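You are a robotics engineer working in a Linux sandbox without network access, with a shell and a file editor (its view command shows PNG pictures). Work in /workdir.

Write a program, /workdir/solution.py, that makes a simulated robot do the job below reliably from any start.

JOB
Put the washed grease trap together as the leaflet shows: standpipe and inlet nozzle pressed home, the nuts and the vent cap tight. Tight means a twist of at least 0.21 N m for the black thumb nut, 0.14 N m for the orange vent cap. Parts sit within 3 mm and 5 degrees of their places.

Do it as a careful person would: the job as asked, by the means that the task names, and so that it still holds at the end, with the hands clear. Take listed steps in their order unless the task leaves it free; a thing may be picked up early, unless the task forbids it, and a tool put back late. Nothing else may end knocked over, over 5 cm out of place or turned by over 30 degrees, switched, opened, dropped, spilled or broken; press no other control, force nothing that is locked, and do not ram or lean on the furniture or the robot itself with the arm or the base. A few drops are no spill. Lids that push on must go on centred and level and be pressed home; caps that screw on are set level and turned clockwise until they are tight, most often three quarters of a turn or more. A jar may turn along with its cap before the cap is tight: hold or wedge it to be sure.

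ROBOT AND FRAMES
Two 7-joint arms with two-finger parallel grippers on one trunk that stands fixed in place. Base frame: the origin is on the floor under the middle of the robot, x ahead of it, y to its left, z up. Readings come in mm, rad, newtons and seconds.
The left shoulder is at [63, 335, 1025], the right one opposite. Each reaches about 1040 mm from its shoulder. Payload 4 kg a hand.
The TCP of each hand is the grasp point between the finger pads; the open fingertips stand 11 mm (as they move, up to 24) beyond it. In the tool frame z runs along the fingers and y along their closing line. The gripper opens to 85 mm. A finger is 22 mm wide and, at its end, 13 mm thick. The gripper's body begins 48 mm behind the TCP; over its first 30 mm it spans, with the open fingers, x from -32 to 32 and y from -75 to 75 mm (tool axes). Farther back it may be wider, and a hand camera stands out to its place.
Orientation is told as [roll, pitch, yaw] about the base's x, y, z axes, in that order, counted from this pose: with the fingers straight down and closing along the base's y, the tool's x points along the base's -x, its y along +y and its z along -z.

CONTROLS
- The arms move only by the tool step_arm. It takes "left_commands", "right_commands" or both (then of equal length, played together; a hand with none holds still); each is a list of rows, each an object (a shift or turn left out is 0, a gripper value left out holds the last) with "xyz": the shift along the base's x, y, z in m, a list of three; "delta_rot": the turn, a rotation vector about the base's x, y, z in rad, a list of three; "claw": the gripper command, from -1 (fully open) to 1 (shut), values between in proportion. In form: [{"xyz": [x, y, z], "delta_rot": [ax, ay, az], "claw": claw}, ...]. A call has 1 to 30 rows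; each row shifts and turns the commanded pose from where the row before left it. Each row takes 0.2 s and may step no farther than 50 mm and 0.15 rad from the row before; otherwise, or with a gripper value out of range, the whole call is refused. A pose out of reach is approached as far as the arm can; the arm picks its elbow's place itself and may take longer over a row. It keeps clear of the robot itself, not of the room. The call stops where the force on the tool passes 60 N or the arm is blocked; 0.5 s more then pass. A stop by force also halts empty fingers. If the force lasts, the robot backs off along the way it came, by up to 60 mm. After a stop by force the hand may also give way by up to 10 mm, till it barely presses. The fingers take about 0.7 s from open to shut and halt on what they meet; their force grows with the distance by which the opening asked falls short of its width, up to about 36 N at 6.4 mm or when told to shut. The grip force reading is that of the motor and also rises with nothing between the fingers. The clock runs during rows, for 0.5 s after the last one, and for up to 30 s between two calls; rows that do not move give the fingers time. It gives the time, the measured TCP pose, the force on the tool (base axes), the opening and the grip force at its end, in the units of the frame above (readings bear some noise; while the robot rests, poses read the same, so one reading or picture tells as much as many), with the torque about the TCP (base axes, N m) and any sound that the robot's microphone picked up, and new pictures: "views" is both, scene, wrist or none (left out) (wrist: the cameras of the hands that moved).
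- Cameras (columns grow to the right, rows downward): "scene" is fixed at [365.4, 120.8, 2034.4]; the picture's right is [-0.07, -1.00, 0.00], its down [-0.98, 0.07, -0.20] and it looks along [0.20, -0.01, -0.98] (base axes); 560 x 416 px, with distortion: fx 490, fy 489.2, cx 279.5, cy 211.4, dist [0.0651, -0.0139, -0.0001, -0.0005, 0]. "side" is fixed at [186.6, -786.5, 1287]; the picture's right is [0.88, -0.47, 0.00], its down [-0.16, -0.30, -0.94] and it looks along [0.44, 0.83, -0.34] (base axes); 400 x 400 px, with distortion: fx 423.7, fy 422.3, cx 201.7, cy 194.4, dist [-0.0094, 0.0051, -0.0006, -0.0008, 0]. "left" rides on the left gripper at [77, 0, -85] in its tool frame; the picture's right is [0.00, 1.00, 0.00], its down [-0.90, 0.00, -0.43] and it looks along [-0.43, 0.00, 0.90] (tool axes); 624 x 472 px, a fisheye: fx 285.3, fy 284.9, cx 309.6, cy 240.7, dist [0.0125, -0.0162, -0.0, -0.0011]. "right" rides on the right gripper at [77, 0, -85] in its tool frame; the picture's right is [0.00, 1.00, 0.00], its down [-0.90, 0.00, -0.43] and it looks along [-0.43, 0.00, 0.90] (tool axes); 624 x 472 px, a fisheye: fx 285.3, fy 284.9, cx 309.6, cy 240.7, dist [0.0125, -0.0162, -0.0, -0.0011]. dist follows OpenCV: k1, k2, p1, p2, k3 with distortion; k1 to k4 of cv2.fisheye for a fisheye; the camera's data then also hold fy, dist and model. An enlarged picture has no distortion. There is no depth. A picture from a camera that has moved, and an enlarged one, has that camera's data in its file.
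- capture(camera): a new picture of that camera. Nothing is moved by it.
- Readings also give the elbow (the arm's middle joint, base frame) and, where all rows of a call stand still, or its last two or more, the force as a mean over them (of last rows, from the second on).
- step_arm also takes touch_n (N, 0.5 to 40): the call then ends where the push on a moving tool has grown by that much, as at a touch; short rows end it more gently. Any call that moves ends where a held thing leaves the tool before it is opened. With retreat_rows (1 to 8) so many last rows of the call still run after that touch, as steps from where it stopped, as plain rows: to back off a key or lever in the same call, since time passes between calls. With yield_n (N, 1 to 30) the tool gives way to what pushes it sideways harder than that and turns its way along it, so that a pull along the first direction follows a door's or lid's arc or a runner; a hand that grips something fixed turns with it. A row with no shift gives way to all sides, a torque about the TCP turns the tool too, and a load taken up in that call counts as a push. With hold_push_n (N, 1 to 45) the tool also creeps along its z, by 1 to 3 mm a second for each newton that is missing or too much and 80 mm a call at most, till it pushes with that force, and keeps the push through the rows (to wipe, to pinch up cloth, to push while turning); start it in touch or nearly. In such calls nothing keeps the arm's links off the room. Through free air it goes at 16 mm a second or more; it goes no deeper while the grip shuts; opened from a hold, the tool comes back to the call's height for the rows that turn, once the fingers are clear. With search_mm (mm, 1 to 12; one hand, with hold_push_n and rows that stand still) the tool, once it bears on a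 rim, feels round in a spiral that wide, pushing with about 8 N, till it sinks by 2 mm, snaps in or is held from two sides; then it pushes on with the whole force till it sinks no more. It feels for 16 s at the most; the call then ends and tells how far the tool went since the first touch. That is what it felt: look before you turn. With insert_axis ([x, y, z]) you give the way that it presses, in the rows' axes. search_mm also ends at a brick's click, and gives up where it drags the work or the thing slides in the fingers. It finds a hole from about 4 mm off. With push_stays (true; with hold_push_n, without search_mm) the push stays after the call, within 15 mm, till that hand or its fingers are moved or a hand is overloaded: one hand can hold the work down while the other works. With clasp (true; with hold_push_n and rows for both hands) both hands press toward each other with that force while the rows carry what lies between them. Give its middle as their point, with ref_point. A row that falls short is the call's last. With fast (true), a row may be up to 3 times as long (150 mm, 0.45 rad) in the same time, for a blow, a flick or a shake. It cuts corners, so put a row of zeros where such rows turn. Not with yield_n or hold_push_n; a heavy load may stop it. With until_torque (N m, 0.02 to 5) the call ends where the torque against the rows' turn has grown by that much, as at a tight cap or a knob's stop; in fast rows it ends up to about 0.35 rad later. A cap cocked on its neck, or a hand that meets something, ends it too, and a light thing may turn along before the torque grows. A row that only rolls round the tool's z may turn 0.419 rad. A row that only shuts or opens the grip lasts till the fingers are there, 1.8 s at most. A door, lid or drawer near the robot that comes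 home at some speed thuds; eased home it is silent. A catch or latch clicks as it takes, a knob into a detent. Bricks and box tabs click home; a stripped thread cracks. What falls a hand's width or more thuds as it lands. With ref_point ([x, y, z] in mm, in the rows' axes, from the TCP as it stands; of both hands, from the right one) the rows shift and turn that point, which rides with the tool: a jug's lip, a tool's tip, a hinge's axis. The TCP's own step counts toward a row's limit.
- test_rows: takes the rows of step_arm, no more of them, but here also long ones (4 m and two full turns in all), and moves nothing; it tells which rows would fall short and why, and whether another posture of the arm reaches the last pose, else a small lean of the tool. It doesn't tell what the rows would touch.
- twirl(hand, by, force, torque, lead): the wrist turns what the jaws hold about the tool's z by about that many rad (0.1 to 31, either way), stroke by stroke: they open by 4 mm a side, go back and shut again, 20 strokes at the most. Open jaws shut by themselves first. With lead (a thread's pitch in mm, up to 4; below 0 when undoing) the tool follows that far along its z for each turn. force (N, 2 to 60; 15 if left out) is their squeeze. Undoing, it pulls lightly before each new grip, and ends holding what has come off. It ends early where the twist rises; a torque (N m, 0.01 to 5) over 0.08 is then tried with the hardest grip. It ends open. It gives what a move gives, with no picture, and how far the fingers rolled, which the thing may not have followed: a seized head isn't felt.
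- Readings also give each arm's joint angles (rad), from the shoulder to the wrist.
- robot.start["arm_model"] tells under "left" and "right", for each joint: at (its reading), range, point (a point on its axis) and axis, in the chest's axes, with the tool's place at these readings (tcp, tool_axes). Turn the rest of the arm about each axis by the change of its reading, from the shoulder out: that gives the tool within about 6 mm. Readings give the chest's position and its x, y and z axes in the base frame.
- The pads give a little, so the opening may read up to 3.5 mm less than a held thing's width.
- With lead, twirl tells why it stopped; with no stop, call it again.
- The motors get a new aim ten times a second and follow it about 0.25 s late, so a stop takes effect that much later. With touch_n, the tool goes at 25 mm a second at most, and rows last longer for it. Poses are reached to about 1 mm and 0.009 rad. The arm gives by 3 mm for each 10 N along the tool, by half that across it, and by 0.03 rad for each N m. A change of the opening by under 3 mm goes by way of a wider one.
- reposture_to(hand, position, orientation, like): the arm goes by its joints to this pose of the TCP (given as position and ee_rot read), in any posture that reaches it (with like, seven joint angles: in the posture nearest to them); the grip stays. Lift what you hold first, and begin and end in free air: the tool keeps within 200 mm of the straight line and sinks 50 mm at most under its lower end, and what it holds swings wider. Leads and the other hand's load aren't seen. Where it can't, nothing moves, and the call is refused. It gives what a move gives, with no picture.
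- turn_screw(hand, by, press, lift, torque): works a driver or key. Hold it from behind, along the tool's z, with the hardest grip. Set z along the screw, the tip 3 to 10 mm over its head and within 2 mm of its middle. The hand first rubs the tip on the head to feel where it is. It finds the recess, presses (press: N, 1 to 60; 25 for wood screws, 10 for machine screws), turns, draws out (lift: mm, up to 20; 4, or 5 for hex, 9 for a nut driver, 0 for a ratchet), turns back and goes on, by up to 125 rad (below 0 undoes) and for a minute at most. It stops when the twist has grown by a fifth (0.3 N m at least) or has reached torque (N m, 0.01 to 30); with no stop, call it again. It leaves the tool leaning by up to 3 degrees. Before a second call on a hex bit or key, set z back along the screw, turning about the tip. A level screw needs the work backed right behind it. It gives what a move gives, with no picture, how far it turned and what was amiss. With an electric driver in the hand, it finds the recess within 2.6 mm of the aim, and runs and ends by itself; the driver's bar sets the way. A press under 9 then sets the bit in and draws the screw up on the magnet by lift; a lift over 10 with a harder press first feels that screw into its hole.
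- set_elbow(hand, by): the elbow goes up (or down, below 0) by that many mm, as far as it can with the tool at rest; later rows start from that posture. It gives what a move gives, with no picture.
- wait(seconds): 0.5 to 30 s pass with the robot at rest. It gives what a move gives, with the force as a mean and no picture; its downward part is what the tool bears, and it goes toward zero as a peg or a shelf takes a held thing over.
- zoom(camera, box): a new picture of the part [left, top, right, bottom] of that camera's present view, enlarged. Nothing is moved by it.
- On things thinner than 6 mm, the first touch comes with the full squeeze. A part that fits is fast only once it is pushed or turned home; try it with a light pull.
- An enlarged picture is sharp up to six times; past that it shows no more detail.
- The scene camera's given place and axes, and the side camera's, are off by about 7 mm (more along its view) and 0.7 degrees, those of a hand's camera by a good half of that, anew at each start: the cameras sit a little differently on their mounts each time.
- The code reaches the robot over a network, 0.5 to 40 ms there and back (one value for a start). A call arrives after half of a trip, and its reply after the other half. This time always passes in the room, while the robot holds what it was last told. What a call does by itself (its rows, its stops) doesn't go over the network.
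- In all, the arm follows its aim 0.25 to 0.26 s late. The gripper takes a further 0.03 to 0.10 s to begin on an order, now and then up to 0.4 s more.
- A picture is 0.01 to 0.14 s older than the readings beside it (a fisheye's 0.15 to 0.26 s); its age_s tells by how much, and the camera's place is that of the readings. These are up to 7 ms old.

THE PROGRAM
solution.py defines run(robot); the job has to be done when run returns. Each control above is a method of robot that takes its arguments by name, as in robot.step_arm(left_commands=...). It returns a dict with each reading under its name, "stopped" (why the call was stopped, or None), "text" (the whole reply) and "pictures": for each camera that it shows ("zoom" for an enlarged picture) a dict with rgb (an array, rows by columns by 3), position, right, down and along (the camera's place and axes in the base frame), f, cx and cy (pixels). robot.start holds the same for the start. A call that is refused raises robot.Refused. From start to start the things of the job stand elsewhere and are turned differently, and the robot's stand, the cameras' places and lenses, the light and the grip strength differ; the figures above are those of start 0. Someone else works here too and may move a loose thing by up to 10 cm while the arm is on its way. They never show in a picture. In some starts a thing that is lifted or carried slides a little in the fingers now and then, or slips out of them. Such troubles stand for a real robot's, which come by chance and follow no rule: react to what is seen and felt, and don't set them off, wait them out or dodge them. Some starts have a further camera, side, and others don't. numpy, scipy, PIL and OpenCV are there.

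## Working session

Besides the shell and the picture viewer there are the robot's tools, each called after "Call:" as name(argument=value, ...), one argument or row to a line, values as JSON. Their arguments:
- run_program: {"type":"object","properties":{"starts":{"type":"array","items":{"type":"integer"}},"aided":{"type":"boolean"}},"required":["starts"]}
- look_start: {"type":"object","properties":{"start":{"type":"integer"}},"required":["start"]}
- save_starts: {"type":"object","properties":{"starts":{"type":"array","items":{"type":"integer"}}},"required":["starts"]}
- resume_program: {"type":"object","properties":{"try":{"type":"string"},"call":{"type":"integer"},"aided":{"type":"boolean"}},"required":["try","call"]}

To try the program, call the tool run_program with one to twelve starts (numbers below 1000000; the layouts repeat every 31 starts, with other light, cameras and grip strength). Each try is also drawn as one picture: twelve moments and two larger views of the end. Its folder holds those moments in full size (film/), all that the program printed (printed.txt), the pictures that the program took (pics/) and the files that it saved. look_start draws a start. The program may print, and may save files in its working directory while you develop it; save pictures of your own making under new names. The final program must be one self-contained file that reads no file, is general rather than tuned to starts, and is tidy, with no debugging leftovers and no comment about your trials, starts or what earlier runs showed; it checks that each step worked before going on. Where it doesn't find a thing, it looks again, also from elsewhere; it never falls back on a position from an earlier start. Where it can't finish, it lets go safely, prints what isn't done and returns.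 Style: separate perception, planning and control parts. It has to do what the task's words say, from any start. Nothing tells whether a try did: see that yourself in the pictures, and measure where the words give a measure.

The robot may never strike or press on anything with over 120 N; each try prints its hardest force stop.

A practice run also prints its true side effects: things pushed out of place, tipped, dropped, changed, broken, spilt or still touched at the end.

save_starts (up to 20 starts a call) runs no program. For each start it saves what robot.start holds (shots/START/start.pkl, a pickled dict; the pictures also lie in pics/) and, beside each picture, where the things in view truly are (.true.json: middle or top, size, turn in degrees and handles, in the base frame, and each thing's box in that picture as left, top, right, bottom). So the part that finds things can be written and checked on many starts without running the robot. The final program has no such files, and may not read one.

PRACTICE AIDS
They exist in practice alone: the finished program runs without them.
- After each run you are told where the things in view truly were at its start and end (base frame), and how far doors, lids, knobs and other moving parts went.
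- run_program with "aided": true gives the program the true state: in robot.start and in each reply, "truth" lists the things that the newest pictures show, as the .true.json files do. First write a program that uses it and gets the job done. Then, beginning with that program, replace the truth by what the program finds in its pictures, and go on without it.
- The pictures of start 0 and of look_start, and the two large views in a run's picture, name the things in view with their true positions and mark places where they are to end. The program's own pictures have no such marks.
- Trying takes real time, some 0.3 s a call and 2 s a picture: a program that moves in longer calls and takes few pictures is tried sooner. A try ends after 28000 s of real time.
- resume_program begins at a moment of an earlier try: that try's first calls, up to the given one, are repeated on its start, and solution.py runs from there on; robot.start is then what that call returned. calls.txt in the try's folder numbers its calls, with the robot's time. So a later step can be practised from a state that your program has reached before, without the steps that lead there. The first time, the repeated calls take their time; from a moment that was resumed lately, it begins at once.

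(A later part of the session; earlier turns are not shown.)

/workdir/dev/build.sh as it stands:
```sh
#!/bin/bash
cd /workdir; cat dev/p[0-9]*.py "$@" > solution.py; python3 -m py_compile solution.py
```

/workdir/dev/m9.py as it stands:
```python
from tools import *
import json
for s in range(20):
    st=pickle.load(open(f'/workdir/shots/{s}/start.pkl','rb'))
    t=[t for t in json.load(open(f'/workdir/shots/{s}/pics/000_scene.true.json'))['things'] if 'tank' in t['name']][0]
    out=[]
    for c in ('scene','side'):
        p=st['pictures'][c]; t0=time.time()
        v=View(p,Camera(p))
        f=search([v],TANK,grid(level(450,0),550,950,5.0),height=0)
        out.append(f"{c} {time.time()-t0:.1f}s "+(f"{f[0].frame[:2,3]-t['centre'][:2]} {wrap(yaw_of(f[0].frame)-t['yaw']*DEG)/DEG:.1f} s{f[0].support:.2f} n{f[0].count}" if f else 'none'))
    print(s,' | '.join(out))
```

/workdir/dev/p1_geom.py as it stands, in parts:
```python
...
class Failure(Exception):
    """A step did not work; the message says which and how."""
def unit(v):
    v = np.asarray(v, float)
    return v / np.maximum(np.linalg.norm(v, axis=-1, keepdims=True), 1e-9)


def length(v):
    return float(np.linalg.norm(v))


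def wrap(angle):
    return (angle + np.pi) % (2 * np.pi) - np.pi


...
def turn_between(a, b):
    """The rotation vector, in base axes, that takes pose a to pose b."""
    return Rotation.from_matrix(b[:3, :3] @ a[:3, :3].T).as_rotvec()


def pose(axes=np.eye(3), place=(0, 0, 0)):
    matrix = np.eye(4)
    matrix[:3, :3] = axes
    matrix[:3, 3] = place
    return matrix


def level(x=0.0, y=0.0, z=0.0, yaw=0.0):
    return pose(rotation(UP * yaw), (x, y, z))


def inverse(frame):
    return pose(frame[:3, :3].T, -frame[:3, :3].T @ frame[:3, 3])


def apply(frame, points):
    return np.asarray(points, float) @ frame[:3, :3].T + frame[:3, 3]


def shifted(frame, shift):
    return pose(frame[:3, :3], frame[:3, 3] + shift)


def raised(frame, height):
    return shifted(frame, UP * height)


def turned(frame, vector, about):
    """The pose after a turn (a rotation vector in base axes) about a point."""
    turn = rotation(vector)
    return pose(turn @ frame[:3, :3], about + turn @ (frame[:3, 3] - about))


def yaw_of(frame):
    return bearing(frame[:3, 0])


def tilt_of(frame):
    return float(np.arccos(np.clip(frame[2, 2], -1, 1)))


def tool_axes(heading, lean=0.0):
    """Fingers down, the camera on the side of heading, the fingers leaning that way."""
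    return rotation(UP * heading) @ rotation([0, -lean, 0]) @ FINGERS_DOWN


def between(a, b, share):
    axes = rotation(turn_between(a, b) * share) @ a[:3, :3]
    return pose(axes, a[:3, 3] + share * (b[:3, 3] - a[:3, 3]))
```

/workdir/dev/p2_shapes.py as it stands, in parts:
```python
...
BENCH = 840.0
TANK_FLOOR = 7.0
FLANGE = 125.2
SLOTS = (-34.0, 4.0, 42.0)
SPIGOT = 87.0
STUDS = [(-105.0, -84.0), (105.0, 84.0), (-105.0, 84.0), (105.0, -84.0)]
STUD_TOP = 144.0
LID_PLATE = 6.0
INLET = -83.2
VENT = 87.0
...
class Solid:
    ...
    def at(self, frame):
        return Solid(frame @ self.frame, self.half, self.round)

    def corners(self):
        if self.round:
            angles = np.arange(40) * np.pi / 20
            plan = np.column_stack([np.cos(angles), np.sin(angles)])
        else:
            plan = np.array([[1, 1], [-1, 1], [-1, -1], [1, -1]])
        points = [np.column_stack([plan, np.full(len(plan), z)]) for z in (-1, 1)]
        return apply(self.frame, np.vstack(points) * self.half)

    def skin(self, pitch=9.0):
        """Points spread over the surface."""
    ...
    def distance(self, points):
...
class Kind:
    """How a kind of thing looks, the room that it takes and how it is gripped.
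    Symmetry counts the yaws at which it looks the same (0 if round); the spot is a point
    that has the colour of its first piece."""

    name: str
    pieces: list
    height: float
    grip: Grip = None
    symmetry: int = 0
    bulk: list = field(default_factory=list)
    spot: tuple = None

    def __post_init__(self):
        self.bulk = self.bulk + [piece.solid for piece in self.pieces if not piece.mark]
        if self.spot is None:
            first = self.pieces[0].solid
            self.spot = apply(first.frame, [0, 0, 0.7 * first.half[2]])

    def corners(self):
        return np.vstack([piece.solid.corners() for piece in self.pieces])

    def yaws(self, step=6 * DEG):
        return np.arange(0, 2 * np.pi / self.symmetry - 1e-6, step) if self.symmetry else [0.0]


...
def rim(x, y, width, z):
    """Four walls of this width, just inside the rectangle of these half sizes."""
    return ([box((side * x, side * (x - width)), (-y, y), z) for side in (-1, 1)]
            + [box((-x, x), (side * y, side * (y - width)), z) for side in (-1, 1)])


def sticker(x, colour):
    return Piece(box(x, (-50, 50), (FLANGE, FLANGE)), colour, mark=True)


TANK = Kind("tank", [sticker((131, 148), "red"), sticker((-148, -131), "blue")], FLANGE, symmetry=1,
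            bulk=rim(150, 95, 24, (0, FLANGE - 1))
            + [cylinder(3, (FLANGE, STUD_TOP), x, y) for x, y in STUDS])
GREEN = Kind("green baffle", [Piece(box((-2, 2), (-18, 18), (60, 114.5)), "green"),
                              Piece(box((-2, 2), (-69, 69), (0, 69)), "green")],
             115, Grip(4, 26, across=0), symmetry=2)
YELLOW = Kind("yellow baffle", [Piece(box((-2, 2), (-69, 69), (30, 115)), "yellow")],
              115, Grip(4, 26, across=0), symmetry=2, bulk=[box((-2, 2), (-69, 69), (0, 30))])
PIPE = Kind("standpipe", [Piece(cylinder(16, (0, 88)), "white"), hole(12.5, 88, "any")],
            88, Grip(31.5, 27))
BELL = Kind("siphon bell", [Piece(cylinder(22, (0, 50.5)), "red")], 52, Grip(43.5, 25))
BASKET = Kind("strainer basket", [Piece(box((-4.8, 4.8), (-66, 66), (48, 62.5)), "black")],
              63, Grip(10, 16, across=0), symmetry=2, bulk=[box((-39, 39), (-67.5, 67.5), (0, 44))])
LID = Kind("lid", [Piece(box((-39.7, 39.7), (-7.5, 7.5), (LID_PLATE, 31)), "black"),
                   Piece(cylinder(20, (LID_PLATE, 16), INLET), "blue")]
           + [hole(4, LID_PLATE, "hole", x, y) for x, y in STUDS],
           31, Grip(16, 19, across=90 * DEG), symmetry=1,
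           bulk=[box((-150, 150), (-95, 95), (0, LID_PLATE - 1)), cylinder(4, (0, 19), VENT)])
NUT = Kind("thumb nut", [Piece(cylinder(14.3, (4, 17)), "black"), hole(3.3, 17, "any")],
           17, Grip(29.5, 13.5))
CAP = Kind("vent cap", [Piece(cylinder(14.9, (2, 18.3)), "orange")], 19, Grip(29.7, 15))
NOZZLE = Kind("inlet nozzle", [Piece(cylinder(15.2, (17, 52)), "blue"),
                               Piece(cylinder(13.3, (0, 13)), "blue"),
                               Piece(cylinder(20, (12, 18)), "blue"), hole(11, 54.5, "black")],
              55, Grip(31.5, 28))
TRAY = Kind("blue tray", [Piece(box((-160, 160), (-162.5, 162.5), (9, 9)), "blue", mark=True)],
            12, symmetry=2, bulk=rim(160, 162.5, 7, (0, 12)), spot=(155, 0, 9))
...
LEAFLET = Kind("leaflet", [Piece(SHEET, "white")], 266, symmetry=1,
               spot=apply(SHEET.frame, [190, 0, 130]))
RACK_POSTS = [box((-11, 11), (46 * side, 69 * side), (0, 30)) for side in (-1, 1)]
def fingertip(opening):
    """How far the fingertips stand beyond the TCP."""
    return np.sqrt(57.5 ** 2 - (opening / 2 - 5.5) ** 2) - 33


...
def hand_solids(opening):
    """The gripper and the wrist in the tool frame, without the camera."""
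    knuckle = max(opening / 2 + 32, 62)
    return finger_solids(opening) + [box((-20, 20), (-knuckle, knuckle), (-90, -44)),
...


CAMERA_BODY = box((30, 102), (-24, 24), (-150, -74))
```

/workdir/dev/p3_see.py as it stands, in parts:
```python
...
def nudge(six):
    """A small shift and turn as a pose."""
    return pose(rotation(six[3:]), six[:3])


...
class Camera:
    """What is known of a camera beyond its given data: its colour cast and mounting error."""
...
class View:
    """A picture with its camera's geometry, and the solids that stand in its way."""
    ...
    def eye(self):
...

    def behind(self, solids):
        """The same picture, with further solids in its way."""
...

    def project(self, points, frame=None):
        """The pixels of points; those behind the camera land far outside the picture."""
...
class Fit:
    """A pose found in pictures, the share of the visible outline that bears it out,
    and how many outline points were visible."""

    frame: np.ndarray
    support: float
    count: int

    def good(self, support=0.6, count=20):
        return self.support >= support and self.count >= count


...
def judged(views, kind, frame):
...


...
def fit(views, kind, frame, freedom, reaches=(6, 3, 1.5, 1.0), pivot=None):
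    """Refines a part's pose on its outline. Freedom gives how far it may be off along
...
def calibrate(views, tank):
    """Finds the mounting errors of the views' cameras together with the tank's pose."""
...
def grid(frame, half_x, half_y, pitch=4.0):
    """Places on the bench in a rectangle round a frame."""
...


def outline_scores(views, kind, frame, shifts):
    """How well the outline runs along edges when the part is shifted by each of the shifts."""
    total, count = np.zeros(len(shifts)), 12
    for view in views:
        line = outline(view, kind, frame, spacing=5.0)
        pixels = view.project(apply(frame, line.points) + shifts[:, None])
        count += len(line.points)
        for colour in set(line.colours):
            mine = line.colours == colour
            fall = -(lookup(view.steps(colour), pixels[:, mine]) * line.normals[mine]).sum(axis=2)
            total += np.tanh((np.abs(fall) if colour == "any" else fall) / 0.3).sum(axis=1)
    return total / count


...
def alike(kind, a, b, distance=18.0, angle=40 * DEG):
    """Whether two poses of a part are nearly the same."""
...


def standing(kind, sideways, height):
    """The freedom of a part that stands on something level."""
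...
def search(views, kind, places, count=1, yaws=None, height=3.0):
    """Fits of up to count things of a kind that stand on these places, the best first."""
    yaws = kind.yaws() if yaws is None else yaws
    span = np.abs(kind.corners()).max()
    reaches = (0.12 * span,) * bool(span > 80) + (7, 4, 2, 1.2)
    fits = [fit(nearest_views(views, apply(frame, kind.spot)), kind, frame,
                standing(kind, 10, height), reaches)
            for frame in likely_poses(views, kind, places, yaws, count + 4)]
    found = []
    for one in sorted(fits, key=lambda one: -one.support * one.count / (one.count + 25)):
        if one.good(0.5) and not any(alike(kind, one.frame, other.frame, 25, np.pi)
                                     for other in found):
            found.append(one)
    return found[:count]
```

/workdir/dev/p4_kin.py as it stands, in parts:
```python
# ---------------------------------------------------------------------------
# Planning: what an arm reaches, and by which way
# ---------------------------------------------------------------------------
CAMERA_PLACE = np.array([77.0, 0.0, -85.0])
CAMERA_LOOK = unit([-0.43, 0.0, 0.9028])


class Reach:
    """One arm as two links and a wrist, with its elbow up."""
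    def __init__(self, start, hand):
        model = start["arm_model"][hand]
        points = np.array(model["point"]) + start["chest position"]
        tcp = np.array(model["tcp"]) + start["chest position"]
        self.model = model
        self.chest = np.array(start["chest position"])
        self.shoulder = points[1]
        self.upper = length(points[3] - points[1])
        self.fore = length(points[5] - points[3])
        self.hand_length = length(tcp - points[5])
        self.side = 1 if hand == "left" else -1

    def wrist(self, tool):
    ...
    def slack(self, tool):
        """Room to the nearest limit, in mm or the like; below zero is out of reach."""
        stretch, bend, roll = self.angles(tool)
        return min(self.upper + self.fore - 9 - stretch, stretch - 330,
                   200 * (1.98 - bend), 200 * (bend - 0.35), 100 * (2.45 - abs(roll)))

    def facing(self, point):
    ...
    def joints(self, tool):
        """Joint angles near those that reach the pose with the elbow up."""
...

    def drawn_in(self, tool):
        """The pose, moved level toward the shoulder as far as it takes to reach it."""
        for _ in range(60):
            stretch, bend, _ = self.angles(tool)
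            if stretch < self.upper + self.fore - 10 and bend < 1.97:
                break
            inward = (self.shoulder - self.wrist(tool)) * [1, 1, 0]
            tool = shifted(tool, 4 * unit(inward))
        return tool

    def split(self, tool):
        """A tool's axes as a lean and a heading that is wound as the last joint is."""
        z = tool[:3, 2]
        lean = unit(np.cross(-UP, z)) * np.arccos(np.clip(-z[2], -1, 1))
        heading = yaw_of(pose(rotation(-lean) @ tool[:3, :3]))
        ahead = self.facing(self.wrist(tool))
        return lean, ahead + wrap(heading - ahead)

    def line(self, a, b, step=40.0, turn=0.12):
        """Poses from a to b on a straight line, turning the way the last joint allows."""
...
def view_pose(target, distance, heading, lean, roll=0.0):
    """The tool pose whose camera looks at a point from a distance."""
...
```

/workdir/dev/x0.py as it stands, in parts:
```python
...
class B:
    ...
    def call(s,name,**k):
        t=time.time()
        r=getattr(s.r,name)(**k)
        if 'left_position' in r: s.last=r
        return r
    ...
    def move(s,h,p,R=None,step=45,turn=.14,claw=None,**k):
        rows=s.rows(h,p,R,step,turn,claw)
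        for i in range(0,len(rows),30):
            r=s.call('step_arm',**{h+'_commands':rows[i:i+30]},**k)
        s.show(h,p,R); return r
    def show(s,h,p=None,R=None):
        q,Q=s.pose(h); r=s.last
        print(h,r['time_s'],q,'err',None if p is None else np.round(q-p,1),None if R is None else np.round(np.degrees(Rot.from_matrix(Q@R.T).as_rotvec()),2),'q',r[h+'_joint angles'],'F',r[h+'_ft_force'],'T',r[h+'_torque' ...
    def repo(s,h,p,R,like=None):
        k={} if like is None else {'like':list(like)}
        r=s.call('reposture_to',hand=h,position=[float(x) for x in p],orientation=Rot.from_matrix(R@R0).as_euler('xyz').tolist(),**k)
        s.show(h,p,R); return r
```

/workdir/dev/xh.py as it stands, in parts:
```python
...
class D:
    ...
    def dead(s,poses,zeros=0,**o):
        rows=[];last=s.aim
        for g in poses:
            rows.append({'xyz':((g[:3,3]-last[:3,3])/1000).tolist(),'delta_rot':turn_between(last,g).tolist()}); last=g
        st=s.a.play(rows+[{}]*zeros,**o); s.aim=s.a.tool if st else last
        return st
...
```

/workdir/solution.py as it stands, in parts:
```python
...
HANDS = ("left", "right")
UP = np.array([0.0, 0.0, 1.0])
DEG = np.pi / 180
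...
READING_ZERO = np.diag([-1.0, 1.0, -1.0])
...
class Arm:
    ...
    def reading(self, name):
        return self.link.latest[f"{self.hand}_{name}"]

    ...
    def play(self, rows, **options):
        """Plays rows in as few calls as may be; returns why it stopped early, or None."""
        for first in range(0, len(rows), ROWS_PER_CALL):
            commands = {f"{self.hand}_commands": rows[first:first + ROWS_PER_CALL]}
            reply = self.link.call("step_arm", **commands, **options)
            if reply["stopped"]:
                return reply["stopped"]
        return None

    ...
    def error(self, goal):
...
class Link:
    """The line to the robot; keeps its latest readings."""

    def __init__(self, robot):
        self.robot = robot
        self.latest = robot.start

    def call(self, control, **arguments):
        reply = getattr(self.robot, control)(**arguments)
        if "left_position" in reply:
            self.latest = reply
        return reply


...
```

```bash
cd /workdir; python3 - <<'E'
s=open('dev/p3_see.py').read()
s=s.replace('''def outline_scores(views, kind, frame, shifts):
    """How well the outline runs along edges when the part is shifted by each of the shifts."""
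    total, count = np.zeros(len(shifts)), 12
''','''def outline_scores(views, kind, frame, shifts):
    """How well the outline runs along edges when the part is shifted by each of the shifts."""
    total, count = np.zeros(len(shifts)), 0
''')
s=s.replace("    return total / count\n","    return total / (count + 12) * (2 * count >= kind.least)\n")
s=s.replace("if one.good(0.5) and not any(alike(kind, one.frame, other.frame, 25, np.pi)\n                                     for other in found):","new = not any(alike(kind, one.frame, other.frame, 25, np.pi) for other in found)\n        if new and one.good(0.5, kind.least):")
open('dev/p3_see.py','w').write(s)
s=open('dev/p2_shapes.py').read()
s=s.replace('''that has the colour of its first piece."""''','''that has the colour of its first piece; least is how many outline points must be in view
    to know it."""''').replace("    spot: tuple = None\n","    spot: tuple = None\n    least: int = 25\n")
s=s.replace('''TANK = Kind("tank", [sticker((131, 148), "red"), sticker((-148, -131), "blue")], FLANGE, symmetry=1,
            bulk=rim(150, 95, 24, (0, FLANGE - 1))''','''TANK = Kind("tank", [sticker((131, 148), "red"), sticker((-148, -131), "blue")], FLANGE,
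            symmetry=1, least=150, bulk=rim(150, 95, 24, (0, FLANGE - 1))''')
open('dev/p2_shapes.py','w').write(s)
E
cd dev; python3 m9.py
```

```text
0 scene 6.8s [-6.14  7.85] 0.6 s0.96 n186 | side 5.1s [17.16 26.3 ] -1.0 s0.63 n186
1 scene 5.8s [-3.88  1.89] -0.0 s0.99 n186 | side 3.9s [ -7.47 -12.04] -0.1 s0.96 n186
2 scene 6.9s [-3.32 -2.13] -0.3 s0.89 n186 | side 8.2s [-8.75 14.36] -0.0 s0.97 n186
3 scene 8.6s [1.6  0.24] -1.2 s0.62 n186 | side 10.1s [  1.16 -15.84] -0.4 s0.96 n186
4 scene 5.8s [-5.05 -2.4 ] 0.8 s0.90 n186 | side 5.8s [-6.49 -8.59] 0.1 s0.91 n186
5 scene 6.7s [-12.    -8.66] -1.1 s0.59 n186 | side 11.9s [-6.92 15.71] -0.1 s0.97 n186
6 scene 4.6s [ -2.65 -13.04] 0.3 s0.73 n186 | side 3.8s [-2.64  9.92] 0.4 s0.97 n186
7 scene 7.1s [  26.22 -286.59] 179.4 s0.51 n186 | side 4.2s [  5.41 -10.44] -0.1 s0.69 n186
8 scene 4.4s [ 9.53 10.79] -0.3 s0.88 n186 | side 6.4s [-13.3  -5. ] -0.6 s0.96 n186
9 scene 6.2s [-2.75 11.39] -0.7 s0.73 n186 | side 8.9s [-2.19 -5.  ] -1.0 s0.90 n186
10 scene 7.1s [-2.19  8.8 ] -0.1 s0.88 n186 | side 13.0s [  7.62 -30.66] 1.3 s0.73 n186
11 scene 7.1s [14.73  0.28] 0.2 s0.91 n186 | side 3.2s [-2.29  6.42] 0.4 s0.92 n186
12 scene 3.6s [2.14 3.75] -0.6 s0.74 n186 | side 8.2s [-6.81  8.51] -0.4 s0.92 n186
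13 scene 6.2s [-17.32  15.09] -0.6 s0.90 n186 | side 4.1s [ 0.78 -9.73] -0.3 s0.97 n186
14 scene 3.9s none | side 6.4s [-3.73  3.53] -0.4 s0.98 n186
15 scene 2.4s [0.23 3.  ] 2.4 s0.55 n186 | side 3.3s [ 2.27 -0.54] -0.9 s0.96 n186
16 scene 4.5s [-0.68 -9.49] -0.1 s0.85 n186 | side 5.7s [ 10.48 -10.94] -1.5 s0.84 n186
17 scene 5.9s [-7.84 -6.27] 0.7 s1.00 n186 | side 4.0s [-5.91  0.34] 0.0 s0.91 n186
18 scene 6.2s [ 5.27 -6.83] -0.6 s1.00 n186 | side 5.7s none
19 scene 4.1s [-7.45  3.83] 0.1 s0.90 n186 | side 7.4s [ 17.22 -13.5 ] 2.6 s0.82 n186
```

```bash
cd /workdir; python3 - <<'E'
s=open('dev/p4_kin.py').read()
a=s.index('    def drawn_in'); b=s.index('    def split')
s=s[:a]+'''    def drawn_in(self, tool):
        """The pose, moved level toward the shoulder as far as it takes to reach it."""
        for _ in range(150):
            stretch, bend, _ = self.angles(tool)
            if stretch <= self.longest and bend <= MOST_BEND:
                break
            tool = shifted(tool, 2 * unit((self.shoulder - self.wrist(tool)) * [1, 1, 0]))
        return tool

'''+s[b:]
s=s.replace('''        return min(self.upper + self.fore - 9 - stretch, stretch - 330,
                   200 * (1.98 - bend), 200 * (bend - 0.35), 100 * (2.45 - abs(roll)))''','''        return min(self.longest - stretch, stretch - 330, 200 * (MOST_BEND - bend),
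                   200 * (bend - 0.35), 100 * (2.35 - abs(roll)))''')
s=s.replace('''        self.model = model
        self.chest = np.array(start["chest position"])
''','').replace('''        self.hand_length''','''        self.longest = self.upper + self.fore - 9
        self.hand_length''',1)
s=s.replace("CAMERA_LOOK = unit([-0.43, 0.0, 0.9028])\n","CAMERA_LOOK = unit([-0.43, 0.0, 0.9028])\nMOST_BEND = 1.98\n")
s=s.replace("# Planning: what an arm reaches, and by which way","# Planning: what an arm reaches, how it grips a part and by which way it goes")
open('dev/p4_kin.py','w').write(s)
E
cat > dev/p5_plan.py <<'E'
def lookout(reach, target, distance, lean, swing=0.0, roll=0.0):
    """A pose in reach that looks at the target, leaning more if it has to; else None."""
    for more in np.arange(lean, 66 * DEG, 5 * DEG):
        tool = view_pose(target, distance, reach.facing(target) + swing, more, roll)
        if reach.slack(tool) > 4:
            return tool
    return None


@dataclass(eq=False)
class Thing:
    kind: Kind
    frame: np.ndarray
    fitted: bool = False

    def solids(self):
        return [solid.at(self.frame) for solid in self.kind.bulk]


class World:
    """The things of the job, what else is in the way, and the level spots that are free."""

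    def __init__(self):
        self.things = []
        self.fixtures = []
        self.free_spots = []

    def every(self, kind):
        return [thing for thing in self.things if thing.kind is kind]

    def loose(self, kind):
        return [thing for thing in self.every(kind) if not thing.fitted]

    def base(self):
        """The thing that the next part goes on: the lid once it is on, else the tank."""
        return [thing for thing in self.every(TANK) + self.every(LID) if thing.fitted][-1]

    def move_base(self, frame):
        change = frame @ inverse(self.base().frame)
        for thing in self.things:
            if thing.fitted:
                thing.frame = change @ thing.frame

    def solids(self, without=None):
        return self.fixtures + [solid for thing in self.things if thing is not without
                                for solid in thing.solids()]

    def ceiling(self, without=None):
        """The height above which a hand and its load pass over all things of the job."""
        tops = [thing.frame[2, 3] + thing.kind.height for thing in self.things
                if thing is not without]
        return max(tops + [BENCH + STUD_TOP]) + 18


@functools.lru_cache(None)
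def hand_points(opening):
    solids = hand_solids(opening) + [CAMERA_BODY]
    return np.vstack([solid.skin(6 if solid.half.max() < 80 else 14) for solid in solids])


@functools.lru_cache(None)
def part_points(kind):
    return np.vstack([solid.skin(8) for solid in kind.bulk])


def clearance(points, solids, most=10.0):
    """The distance from the points to the nearest solid, up to most."""
    room = most
    low, high = points.min(axis=0), points.max(axis=0)
    for solid in solids:
        middle, half = solid.frame[:3, 3], solid.extent() + most
        if (middle - half < high).all() and (middle + half > low).all():
            near = points[(np.abs(points - middle) < half).all(axis=1)]
            room = min(room, solid.distance(near).min(initial=most))
    return room


def above(solids, frame):
    """The solids that rise beside a part, without those that it stands on."""
    return [solid for solid in solids if solid.frame[2, 3] + solid.extent()[2] > frame[2, 3] + 2]


def route(reach, start, goal, points, ceiling):
    """Poses that rise, cross with all the points (tool frame) above the ceiling, and descend."""

    def aloft(tool):
        return raised(tool, max(0.0, ceiling - (points @ tool[2, :3]).min() - tool[2, 3]))

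    if length((goal - start)[:2, 3]) < 15 and length(turn_between(start, goal)) < 0.15:
        poses = reach.line(start, goal, 25)
    else:
        crossing = [aloft(tool) for tool in reach.line(aloft(start), aloft(goal), 35)]
        poses = reach.line(start, aloft(start), 25) + crossing + reach.line(aloft(goal), goal, 25)
    return [reach.drawn_in(tool) for tool in poses]


def grasp_pose(kind, frame, heading, lean, cant=0.0):
    """The tool with its pads on a part's upright axis. It leans about the closing line,
    and is canted about the heading."""
    depth = kind.grip.bite / 2
    height = kind.height - kind.grip.bite + depth * np.cos(lean) + 11 * abs(np.sin(lean))
    pad = apply(frame, [0, 0, height])
    axes = tool_axes(heading, lean)
    tool = pose(axes, pad - axes[:, 2] * (fingertip(kind.grip.width) - depth))
    return turned(tool, cant * np.array([np.cos(heading), np.sin(heading), 0]), pad)


@dataclass
class Grasp:
    """One way of having a part in the hand where it stands."""

    heading: float
    lean: float
    cant: float
    side: int
    merit: float

    def tool(self, kind, frame, canted=True):
        return grasp_pose(kind, frame, yaw_of(frame) + self.heading, self.lean, self.cant * canted)


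def grasps(reach, kind, frame, lean, opening, rise, solids, cants=(0.0,)):
    """The grasps that are clear of the solids, and from which the hand can rise straight."""
    if kind.grip.across is None:
        headings = np.arange(24) * 15 * DEG
    else:
        headings = kind.grip.across + np.array([90, -90]) * DEG
    found = []
    for (side, heading), cant in itertools.product(enumerate(headings), cants):
        grasp = Grasp(heading, lean, cant, side, 0.0)
        tool = grasp.tool(kind, frame)
        slack = min(reach.slack(tool), reach.slack(raised(tool, rise)))
        room = clearance(apply(tool, hand_points(opening)), solids) if slack >= 0 else 0
        if room >= 2:
            grasp.merit = (8 * np.sqrt(room) + 1.5 * np.sqrt(min(slack, 40))
                           - 1.5 * reach.angles(tool)[2] ** 2 - 70 * abs(cant))
            found.append(grasp)
    return sorted(found, key=lambda grasp: -grasp.merit)[:4]


@dataclass
class Transfer:
    """How one arm takes a part to a place; spin is the part's yaw there, against the place's."""

    hand: str
    grasp: Grasp
    spin: float


def plan_transfer(reaches, world, thing, frame, goal, entry):
    """The best way to take a thing from a pose to the goal, which it must enter straight
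    from entry above; None if no arm can."""
    kind, solids = thing.kind, world.solids(without=thing)
    cants = np.array([0, -4, 4, -8, 8] if kind.symmetry else [0]) * DEG
    ranked = []
    for (hand, reach), lean in itertools.product(reaches.items(), np.arange(0, 51, 5) * DEG):
        ends = grasps(reach, kind, goal, lean, kind.grip.loose, entry + 8, above(solids, goal))
        if ends:
            picks = grasps(reach, kind, frame, lean, kind.grip.wide, 14, above(solids, frame), cants)
            ranked += [(pick.merit + end.merit - 14 * abs(lean - 10 * DEG), hand, pick, end)
                       for pick in picks for end in ends
                       if kind.symmetry != 1 or pick.side == end.side]
    for _, hand, pick, end in sorted(ranked, key=lambda option: -option[0])[:25]:
        start, finish = pick.tool(kind, frame), end.tool(kind, goal)
        load = apply(inverse(pick.tool(kind, frame, canted=False)) @ frame, part_points(kind))
        points = np.vstack([hand_points(kind.grip.loose), load])
        way = route(reaches[hand], start, finish, points, world.ceiling(thing))
        aside = [tool for tool in way
                 if min(length((tool - end)[:2, 3]) for end in (start, finish)) > 3]
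        if all(clearance(apply(tool, points), solids) > 3 for tool in aside):
            return Transfer(hand, pick, end.heading - pick.heading)
    return None


def plan_relay(reaches, world, thing, goal, entry):
    """A free spot where the thing can be set down and gripped anew for the goal, and the
    transfer to that spot; None if there is none."""
    solids = world.solids(without=thing)
    for spot in sorted(world.free_spots, key=lambda spot: length((spot - goal)[:2, 3])):
        free = clearance(apply(spot, part_points(thing.kind)), above(solids, spot)) > 8
        if free and plan_transfer(reaches, world, thing, spot, goal, entry):
            transfer = plan_transfer(reaches, world, thing, thing.frame, spot, 5)
            if transfer:
                return spot, transfer
    return None


@dataclass
class Stroke:
    """The arc, clockwise from the first heading to the last, on which a hand turns a nut."""

    hand: str
    lean: float
    first: float
    last: float


def plan_stroke(reaches, world, thing, frame):
    """The longest clear arc round a nut or cap that sits at this pose; None if there is none."""
    kind, solids = thing.kind, above(world.solids(without=thing), frame)
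    solids = [solid for solid in solids if solid.distance(frame[None, :3, 3])[0] > 5]
    best, best_merit = None, 0.0
    for (hand, reach), lean in itertools.product(reaches.items(), np.arange(0, 51, 5) * DEG):

        def clear(heading):
            tool = grasp_pose(kind, frame, heading, lean)
            return (reach.slack(tool) > 8 and reach.slack(raised(tool, 20)) > 0
                    and clearance(apply(tool, hand_points(kind.grip.loose)), solids) > 4)

        headings = reach.facing(frame[:3, 3]) + np.arange(110, -111, -10) * DEG
        for arc in [list(arc) for free, arc in itertools.groupby(headings, clear) if free]:
            merit = arc[0] - arc[-1] - 0.8 * lean
            if arc[0] - arc[-1] > 55 * DEG and merit > best_merit:
                best, best_merit = Stroke(hand, lean, arc[0], arc[-1]), merit
    return best


E
python3 - <<'E'
s=open('/workdir/dev/p2_shapes.py').read()
s=s.replace('''    def corners(self):
        if self.round:''','''    def extent(self):
        """The half sizes of the box round it, along the axes that it is given in."""
        return np.abs(self.frame[:3, :3]) @ self.half

    def corners(self):
        if self.round:''')
open('/workdir/dev/p2_shapes.py','w').write(s)
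E
cat > dev/p6_ctrl.py <<'E'
# ---------------------------------------------------------------------------
# Control
# ---------------------------------------------------------------------------

FULL_OPENING = 85.0
ROWS_PER_CALL = 30
DOWN = [0, 0, -1]


class Link:
    """The line to the robot; keeps its latest readings."""

    def __init__(self, robot):
        self.robot = robot
        self.latest = robot.start

    def call(self, control, **arguments):
        reply = getattr(self.robot, control)(**arguments)
        if "left_position" in reply:
            self.latest = reply
        return reply


class Arm:
    """Moves one arm and reads it. Rows count from the commanded pose, the aim."""

    def __init__(self, link, hand):
        self.link = link
        self.hand = hand
        self.reach = Reach(link.robot.start, hand)
        self.aim = self.tool
        self.load = None
        self.held = None

    def reading(self, name):
        return self.link.latest[f"{self.hand}_{name}"]

    @property
    def tool(self):
        axes = Rotation.from_euler("xyz", self.reading("ee_rot")).as_matrix() @ READING_ZERO
        return pose(axes, self.reading("position"))

    @property
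    def opening(self):
        return self.reading("gripper_width")

    def points(self):
        """The surface of the hand and its load, in the tool frame."""
        hand = hand_points(round(self.opening))
        if self.load is None:
            return hand
        return np.vstack([hand, apply(self.held, part_points(self.load.kind))])

    def play(self, rows, **options):
        """Plays rows in as few calls as may be; returns why it stopped early, or None."""
        for first in range(0, len(rows), ROWS_PER_CALL):
            commands = {f"{self.hand}_commands": rows[first:first + ROWS_PER_CALL]}
            stopped = self.link.call("step_arm", **commands, **options)["stopped"]
            if stopped:
                self.aim = self.tool
                return stopped
        return None

    def follow(self, poses, **options):
        rows = []
        longest, widest = (145, 0.44) if options.get("fast") else (49, 0.148)
        for goal in poses:
            shift, turn = goal[:3, 3] - self.aim[:3, 3], turn_between(self.aim, goal)
            count = int(max(1, np.ceil(length(shift) / longest), np.ceil(length(turn) / widest)))
            rows += [{"xyz": (shift / count / 1000).tolist(),
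                      "delta_rot": (turn / count).tolist()}] * count
            self.aim = goal
        return self.play(rows, **options)

    def move(self, goal, step=25.0, **options):
        return self.follow(self.reach.line(self.aim, goal, step), **options)

    def miss(self, goal):
        """How far the tool is from a pose, with a degree counted as a millimetre."""
        tool = self.tool
        return max(length((goal - tool)[:3, 3]), length(turn_between(tool, goal)) / DEG)

    def settle(self, goal, within=0.6):
        """Brings the tool, in free air, as close to a nearby pose as it will come."""
        self.move(goal)
        for _ in range(8):
            if self.miss(goal) < within:
                break
            self.aim = between(goal, self.tool, 0.6 if self.miss(goal) < 2 else 1.0)
            self.follow([goal])

    def reposture(self, goal):
        angles = Rotation.from_matrix(goal[:3, :3] @ READING_ZERO).as_euler("xyz")
        self.link.call("reposture_to", hand=self.hand, position=goal[:3, 3].tolist(),
                       orientation=angles.tolist(), like=self.reach.joints(goal))
        self.aim = self.tool

    def grip(self, opening):
        self.play([{"claw": float(np.clip(1 - 2 * opening / FULL_OPENING, -1, 1))}])

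    def feel_for_hole(self, push):
        self.play([{}] * 5, hold_push_n=push, search_mm=5, insert_axis=DOWN)
        self.aim = self.tool

    def twist_about(self, point):
        """The torque on the tool about the upright line through a point, in N m."""
        lever = (self.tool[:3, 3] - point) / 1000
        return self.reading("torque")[2] + np.cross(lever, self.reading("ft_force"))[2]


class Eyes:
    """Takes pictures."""

    def __init__(self, link):
        self.link = link
        self.cameras = {name: Camera(picture)
                        for name, picture in link.robot.start["pictures"].items()}
        self.mounts = {hand: inverse(Arm(link, hand).tool)
                       @ View(self.cameras[hand].picture, self.cameras[hand]).given
                       for hand in HANDS}

    def fixed(self, name):
        picture = self.link.call("capture", camera=name)["pictures"][name]
        return View(picture, self.cameras[name])

    def from_hand(self, arm, points=None):
        """The hand camera's view once the arm rests, enlarged round the points if given."""
        self.link.call("wait", seconds=0.5)
        frame = self.box_round(arm, points) if points is not None else None
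        if frame is None:
            picture = self.link.call("capture", camera=arm.hand)["pictures"][arm.hand]
        else:
            picture = self.link.call("zoom", camera=arm.hand, box=frame)["pictures"]["zoom"]
        picture = dict(picture, position=apply(arm.tool, CAMERA_PLACE))
        hand = [solid.at(arm.tool) for solid in hand_solids(arm.opening)]
        return View(picture, self.cameras[arm.hand], hand)

    def box_round(self, arm, points):
        """The part of the hand camera's picture that holds the points; None if most of it."""
        camera = self.cameras[arm.hand]
        pixels = View(camera.picture, camera).project(
            points, arm.tool @ self.mounts[arm.hand] @ nudge(camera.error))
        half = np.maximum(0.57 * np.ptp(pixels, axis=0) + 16, 52)
        middle = (pixels.min(axis=0) + pixels.max(axis=0)) / 2
        low, high = middle - half, middle + half
        inside = (low > 0).all() and (high < camera.picture["rgb"].shape[1::-1]).all()
        return [int(side) for side in (*low, *high)] if inside and half.max() < 215 else None


E
cat > dev/p7_job.py <<'E'
# ---------------------------------------------------------------------------
# The job
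# ---------------------------------------------------------------------------


class Missing(Failure):
    """A part is not where it was last seen."""

    def __init__(self, thing, how):
        super().__init__(f"the {thing.kind.name} {how}")
        self.thing = thing


@dataclass
class Thread:
    """The twist that counts as tight, and how far the part is screwed down."""

    twist: float
    travel: float
    pitch: float


@dataclass
class Step:
    """A step of the leaflet. The place is in the frame of the tank, or of the lid once that
    is on; the part meets its seat from entry above it and goes in with a push of force N."""

    kind: Kind
    place: np.ndarray
    entry: float
    force: float = 4.0
    snaps: bool = False
    thread: Thread = None


STEPS = ([Step(kind, level(x, 0, TANK_FLOOR), 120, 6)
          for kind, x in zip((GREEN, YELLOW, GREEN), SLOTS)]
         + [Step(PIPE, level(SPIGOT, 0, TANK_FLOOR), 20, 13, snaps=True),
            Step(BELL, level(SPIGOT, 0, 50), 46),
            Step(BASKET, level(-84.2, 0, 55), 72),
            Step(LID, level(0, 0, FLANGE), 21, 5)]
         + [Step(NUT, level(x, y, LID_PLATE - 0.5), 16, 3, thread=Thread(0.21, 6, 1.0))
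            for x, y in STUDS]
         + [Step(CAP, level(VENT, 0, 7.5), 13, 3, thread=Thread(0.14, 4.5, 1.25)),
            Step(NOZZLE, level(INLET, 0, 4.5), 13, 13, snaps=True)])
PARTS = [(LID, 1), (YELLOW, 1), (GREEN, 2), (BASKET, 1), (PIPE, 1), (BELL, 1), (NOZZLE, 1),
         (CAP, 1), (NUT, 4)]
CALIBRATION_VIEWS = [(270, 20, 0, 0), (300, 35, 25, 0), (250, 15, 0, 70), (280, 15, 0, -70),
                     (240, 8, 0, -115), (300, 8, 0, 110), (230, 35, -25, 0)]


class Mover:
    """Takes the hands about the bench, one at a time, and lets them look."""

    def __init__(self, robot):
        self.link = Link(robot)
        self.arms = {hand: Arm(self.link, hand) for hand in HANDS}
        self.eyes = Eyes(self.link)
        self.world = World()
        self.parked = set()

    def travel(self, arm, goal):
        """Goes to a pose, or as near to it as the arm reaches, over all that stands about."""
        for _ in range(2):
            way = route(arm.reach, arm.aim, goal, arm.points(), self.world.ceiling(arm.load))
            stopped = arm.follow(way + way[-1:])
            self.check_load(arm)
            if stopped:
                raise Failure(f"the {arm.hand} arm met something on its way")
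            if arm.miss(way[-1]) < 5:
                return
            arm.aim = arm.tool
            if apply(arm.tool, arm.points())[:, 2].min() > self.world.ceiling(arm.load) - 10:
                arm.reposture(arm.reach.drawn_in(raised(arm.tool, 50)))
        raise Failure(f"the {arm.hand} arm does not get where it should")

    def check_load(self, arm):
        if arm.load is not None:
            thing = arm.load
            thing.frame = arm.tool @ arm.held
            if arm.opening < thing.kind.grip.width - min(5, 0.6 * thing.kind.grip.width):
                arm.load = None
                raise Missing(thing, "slipped out of the fingers")

    def park(self, arm):
        """Takes a hand out to its own side, away from the tank."""
        if arm.hand not in self.parked:
            reach = arm.reach
            way = reach.facing(self.world.base().frame[:3, 3]) + reach.side * 75 * DEG
            place = apply(level(*reach.shoulder[:2], 0, way), [390, 0, 1170])
            self.travel(arm, pose(tool_axes(way, 10 * DEG), place))
            self.parked.add(arm.hand)

    def use(self, hand):
        for other in HANDS:
            if other != hand:
                self.park(self.arms[other])
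        self.parked.discard(hand)
        return self.arms[hand]

    def view(self, arm, thing=None):
        """The hand camera's view, enlarged round a thing if one is given."""
        points = None if thing is None else apply(thing.frame, thing.kind.corners())
        return self.eyes.from_hand(arm, points)

    def view_from(self, arm, tool, thing=None):
        self.travel(arm, tool)
        return self.view(arm, thing)

    def locate(self, views, thing, freedom, **options):
        """Fits a thing in views, with all else as screens."""
        others = self.world.solids(without=thing)
        return fit([view.behind(others) for view in views], thing.kind, thing.frame, freedom,
                   **options)


class Scout(Mover):
    """Finds the tank and the parts, and keeps track of them."""

    def __init__(self, robot):
        super().__init__(robot)
        self.reaches = {}

    def nearest_hand(self, point, hands=None):
        return min(hands or self.reaches,
                   key=lambda hand: length((point - self.arms[hand].reach.shoulder)[:2]))

    def find_tank(self):
        for arm in self.arms.values():
            arm.grip(FULL_OPENING)
        for swing in np.array([15, 55, -15]) * DEG:
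            views = []
            for arm in self.arms.values():
                way = arm.reach.side * swing
                place = apply(level(*arm.reach.shoulder[:2], 0, way), [360, 0, 1170])
                arm.reposture(pose(tool_axes(way, 25 * DEG), place))
                views.append(self.view(arm))
            views += [self.eyes.fixed(name) for name in self.eyes.cameras if name not in HANDS]
            for view in sorted(views, key=lambda view: -view.eye[2]):
                for found in search([view], TANK, grid(level(450), 550, 950, 5), height=0):
                    if found.good(0.56) and self.confirm_tank(found.frame):
                        return
        raise Failure("the tank was not found")

    def confirm_tank(self, frame):
        """Looks closely at what may be the tank, and gauges the hand cameras on it."""
        tank = Thing(TANK, level(*frame[:2, 3], BENCH, yaw_of(frame)), fitted=True)
        self.world.things = [tank]
        self.parked.clear()
        first = self.nearest_hand(frame[:3, 3], HANDS)
        if not self.find_base_again(self.use(first)):
            return False
        views = {}
        for hand in sorted(HANDS, key=lambda hand: hand != first):
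            middle, reach = apply(tank.frame, [0, 0, FLANGE]), self.arms[hand].reach
            tools = [lookout(reach, middle, distance, *np.array(angles) * DEG)
                     for distance, *angles in CALIBRATION_VIEWS]
            tools = [tool for tool in tools if tool is not None]
            if len(tools) >= 5:
                views[hand] = [self.view_from(self.use(hand), tool, tank) for tool in tools]
        found = calibrate(sum(views.values(), []), tank.frame)
        tank.frame = found.frame
        self.reaches = {hand: self.arms[hand].reach for hand in views
                        if judged(views[hand], TANK, found.frame).good(0.6)}
        return bool(self.reaches)

    def look_over(self, arm, target):
        """Two wide views of the bench round a point."""
        away = np.array([*unit((target - arm.reach.shoulder)[:2]), 0])
        tools = [lookout(arm.reach, target - 70 * away, 310, 20 * DEG, -0.2),
                 lookout(arm.reach, target + 110 * away, 380, 50 * DEG, 0.2)]
        return [self.view_from(arm, tool) for tool in tools if tool is not None]

    def find_base_again(self, arm):
        base = self.world.base()
        views = self.look_over(arm, apply(base.frame, [0, 0, base.kind.height / 2]) + UP * 40)
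        places = grid(base.frame, 300, 240) + UP * (base.frame[2, 3] - BENCH - 2)
        found = search(views, base.kind, places, height=0) if views else []
        if found and found[0].good(0.58):
            self.world.move_base(found[0].frame)
        return bool(found) and found[0].good(0.58)

    def track_base(self, arm, views):
        """Updates where the tank is from views, and looks for it if it has gone from there."""
        base = self.world.base()
        found = self.locate(views, base, standing(base.kind, 2, 0.3 * (base.kind is LID)))
        if found.good(0.6, 60):
            self.world.move_base(found.frame)
        elif found.count >= 60:
            if not self.find_base_again(arm):
                raise Failure("the tank was not found again")
            return False
        return True

    def survey(self, shift=0.0):
        """Looks along the bench to both sides of the tank for the parts still unknown."""
        tank = self.world.every(TANK)[0].frame
        stations = [apply(tank, [x + shift, 0, 0]) for x in (-520, -270, 0, 270, 520)]
        views = []
        for station in sorted(stations, key=bearing, reverse=True):
            arm = self.use(self.nearest_hand(station))
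            arm.grip(FULL_OPENING)
            views += self.look_over(arm, station + UP * 60 * (length(station - tank[:3, 3]) < 200))
        for kind, count in PARTS:
            self.add_found(views, kind, grid(tank, 780, 420), count - len(self.world.every(kind)))
        return views

    def add_found(self, views, kind, places, count):
        if count > 0:
            for thing in self.world.things:
                local = apply(inverse(thing.frame), places)[:, :2]
                places = places[(np.abs(local) > np.abs(part_points(thing.kind)).max(axis=0)[:2]
                                 + 2).any(axis=1)]
            views = [view.behind(self.world.solids()) for view in views]
            self.world.things += [Thing(kind, found.frame)
                                  for found in search(views, kind, places, count)]

    def note_fixtures(self, views):
        """Adds the baffles' rack, the blue tray and the leaflet to what is in the way."""
        world = self.world
        baffles = world.every(GREEN) + world.every(YELLOW)
        along = [yaw_of(thing.frame) for thing in baffles + world.every(TANK)][0]
        views = [view.behind(world.solids()) for view in views]
        for kind, yaws in ((TRAY, [along, along + np.pi]), (LEAFLET, [along, along + np.pi])):
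            places = grid(world.base().frame, 620, 420, 6)
            for found in search(views, kind, places, yaws=yaws, height=1):
                world.fixtures += Thing(kind, found.frame).solids()
        world.fixtures += [post.at(thing.frame) for thing in baffles for post in RACK_POSTS]

    def find_again(self, thing):
        """Forgets where a part was and looks for it round there."""
        self.world.things.remove(thing)
        place = np.array([*thing.frame[:2, 3], BENCH])
        arm = self.use(self.nearest_hand(place))
        arm.grip(FULL_OPENING)
        self.add_found(self.look_over(arm, place + UP * 30), thing.kind,
                       grid(thing.frame, 220, 220), 1)

    def choose(self, kind, goal):
        """The loose part of a kind that is to go to the goal next."""
        for shift in (0, 120, -120):
            if not self.world.loose(kind):
                self.survey(shift)
        if not self.world.loose(kind):
            raise Failure(f"no {kind.name} was found")
        return min(self.world.loose(kind), key=lambda thing: length((thing.frame - goal)[:2, 3]))


class Fitter(Scout):
    """Grips, carries, fits and tightens the parts."""

    def reach_round(self, arm, thing, tool_for):
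        """Brings the open fingers round a part, looking on the way and once they are there."""
        kind = thing.kind
        lowest = apply(tool_for(thing.frame), arm.points())[:, 2].min()
        height = max(self.world.ceiling() - lowest, 40)
        views = [self.view_from(arm, raised(tool_for(thing.frame), height), thing)]
        found = self.locate(views, thing, standing(kind, 5, 1.5))
        if not found.good(0.5):
            raise Missing(thing, "is not where it was")
        thing.frame = found.frame
        self.travel(arm, raised(tool_for(thing.frame), kind.grip.bite + 8))
        if arm.move(tool_for(thing.frame), 4, touch_n=5):
            raise Missing(thing, "or something beside it was touched too early")
        views.append(self.view(arm, thing))
        found = self.locate(views, thing, standing(kind, 3, 3))
        thing.frame = found.frame if found.good(0.5) else thing.frame
        if not self.locate(views[1:], thing, standing(kind, 1, 1), reaches=(2,)).good(0.3, 0):
            raise Missing(thing, "is not between the fingers")
        arm.settle(tool_for(thing.frame), 1.0)

    def pick(self, arm, thing, grasp):
        kind = thing.kind
        arm.grip(kind.grip.wide)
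        self.reach_round(arm, thing, lambda frame: grasp.tool(kind, frame))
        arm.grip(0)
        if abs(arm.opening - kind.grip.width) > min(3.5, 0.6 * kind.grip.width):
            arm.grip(kind.grip.wide)
            raise Missing(thing, "was not gripped as it should be")
        tool = grasp.tool(kind, thing.frame, canted=False) if grasp.cant else arm.tool
        arm.load, arm.held = thing, inverse(tool) @ thing.frame
        arm.held[1, 3] -= apply(arm.held, [0, 0, kind.height - kind.grip.bite / 2])[1]
        arm.move(raised(arm.aim, 14), 5)
        self.check_load(arm)

    def look_at_load(self, arm):
        """Updates how the part lies in the hand, as it may have slid."""
        thing = arm.load
        self.check_load(arm)
        view = self.view(arm, thing)
        grip = thing.kind.grip
        pads = arm.tool @ level(z=fingertip(grip.width) - grip.bite / 2)
        found = self.locate([view], thing, [1.5, 0.5, 2.5, 0.004, 0.03, 0.008], pivot=pads)
        if found.good(0.5):
            arm.held = inverse(arm.tool) @ found.frame
            thing.frame = found.frame
        return view

    def hold_at(self, arm, frame):
        return frame @ inverse(arm.held)

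    def lower(self, arm, goal, force):
        """Lowers the load till it bears; returns how far above the goal it then is."""
        depth = (arm.aim @ arm.held)[2, 3] - goal[2, 3] + 2 + force / 3
        arm.move(raised(arm.aim, -depth), 2.5, touch_n=force)
        self.check_load(arm)
        return arm.load.frame[2, 3] - goal[2, 3]

    def insert(self, arm, step, spin):
        """Carries the load to its place and puts it in; a nut or cap onto its thread's start."""

        def goal():
            frame = self.world.base().frame @ step.place @ level(yaw=spin)
            return raised(frame, step.thread.travel if step.thread else 0)

        entry = step.entry - (step.thread.travel if step.thread else 0)
        for _ in range(3):
            for _ in range(2):
                height = max(self.world.ceiling(arm.load) - goal()[2, 3], entry + 6)
                self.travel(arm, self.hold_at(arm, raised(goal(), height)))
                self.look_at_load(arm)
                if self.track_base(arm, [self.view(arm)]):
                    break
            self.travel(arm, self.hold_at(arm, raised(goal(), entry + 6)))
            self.look_at_load(arm)
            arm.settle(self.hold_at(arm, raised(goal(), entry + 4)))
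            if self.lower(arm, goal(), step.force) > 3:
                arm.feel_for_hole(max(step.force, 6))
                self.lower(arm, goal(), step.force)
            if arm.load.frame[2, 3] - goal()[2, 3] < 3 and (not step.snaps or self.is_fast(arm)):
                return
        raise Failure(f"the {step.kind.name} does not go into its place")

    def is_fast(self, arm):
        """Whether the load stays in its seat under a light pull."""
        return arm.move(raised(arm.aim, 5), 1, touch_n=4) is not None

    def let_go(self, arm):
        thing, arm.load = arm.load, None
        thing.frame = level(*thing.frame[:3, 3], yaw_of(thing.frame))
        arm.grip(thing.kind.grip.loose)
        arm.move(arm.reach.drawn_in(raised(arm.aim, thing.kind.grip.bite + 6)), 8)

    def set_down(self, arm, frame):
        self.travel(arm, self.hold_at(arm, raised(frame, 36)))
        self.look_at_load(arm)
        arm.settle(self.hold_at(arm, raised(frame, 34)))
        self.lower(arm, frame, 3)
        self.let_go(arm)

    def carry(self, thing, transfer, put):
        """Picks a part up and puts it as told; if that fails, it goes back where it was."""
        arm = self.use(transfer.hand)
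        self.pick(arm, thing, transfer.grasp)
        origin = raised(level(*thing.frame[:3, 3], yaw_of(thing.frame)), -14)
        try:
            put(arm)
        except Failure:
            if arm.load is not None:
                self.set_down(arm, origin)
            raise
        self.world.free_spots.append(origin)
        return arm

    def bring(self, thing, step):
        """Takes a part to its place, by way of a free spot if no one grasp will do."""
        goal = self.world.base().frame @ step.place
        transfer = plan_transfer(self.reaches, self.world, thing, thing.frame, goal, step.entry)
        if transfer is None:
            relay = plan_relay(self.reaches, self.world, thing, goal, step.entry)
            if relay is not None:
                spot, first = relay
                self.carry(thing, first, lambda arm: self.set_down(arm, spot @ level(yaw=first.spin)))
                transfer = plan_transfer(self.reaches, self.world, thing, thing.frame, goal,
                                         step.entry)
        if transfer is None:
            raise Failure(f"no hand can take the {thing.kind.name} to its place")
        arm = self.carry(thing, transfer, lambda arm: self.insert(arm, step, transfer.spin))
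        self.let_go(arm)
        return arm

    def screw(self, thing, step):
        """Runs a nut or cap down its thread, stroke by stroke, and tightens it."""
        kind, thread = thing.kind, step.thread
        height = (self.world.base().frame @ step.place)[2, 3]
        stroke = plan_stroke(self.reaches, self.world, thing, level(*thing.frame[:2, 3], height))
        if stroke is None:
            raise Failure(f"no hand can turn the {kind.name}")

        def tool_at(frame, heading):
            return grasp_pose(kind, level(*frame[:2, 3], height), heading, stroke.lean)

        def turn(to, pace, **options):
            start = to + wrap(yaw_of(arm.aim) - (stroke.first + stroke.last) / 2) - (
                to - (stroke.first + stroke.last) / 2)
            headings = np.linspace(start, to, int(abs(to - start) / pace) + 2)[1:]
            return arm.follow([tool_at(thing.frame, heading) for heading in headings], **options)

        arm = self.use(stroke.hand)
        arm.grip(kind.grip.loose)
        middle = (stroke.first + stroke.last) / 2
        self.reach_round(arm, thing, lambda frame: tool_at(frame, middle))
        quick = {"pace": 0.4, "fast": True} if stroke.lean == 0 else {"pace": 0.145}
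        turns = thread.travel / thread.pitch + 3
        for _ in range(int(turns * 2 * np.pi / (stroke.first - stroke.last))):
            turn(stroke.first, **quick)
            arm.grip(kind.grip.width - 4)
            seated = turn(stroke.last, until_torque=0.11, **quick)
            arm.grip(kind.grip.loose)
            if seated:
                break
        proofs = 0
        for share in (1.7, 1.5, 1.35, 1.25, 1.25, 1.15, 1.15):
            turn(min(middle + 27 * DEG, stroke.first), 0.145)
            arm.grip(0)
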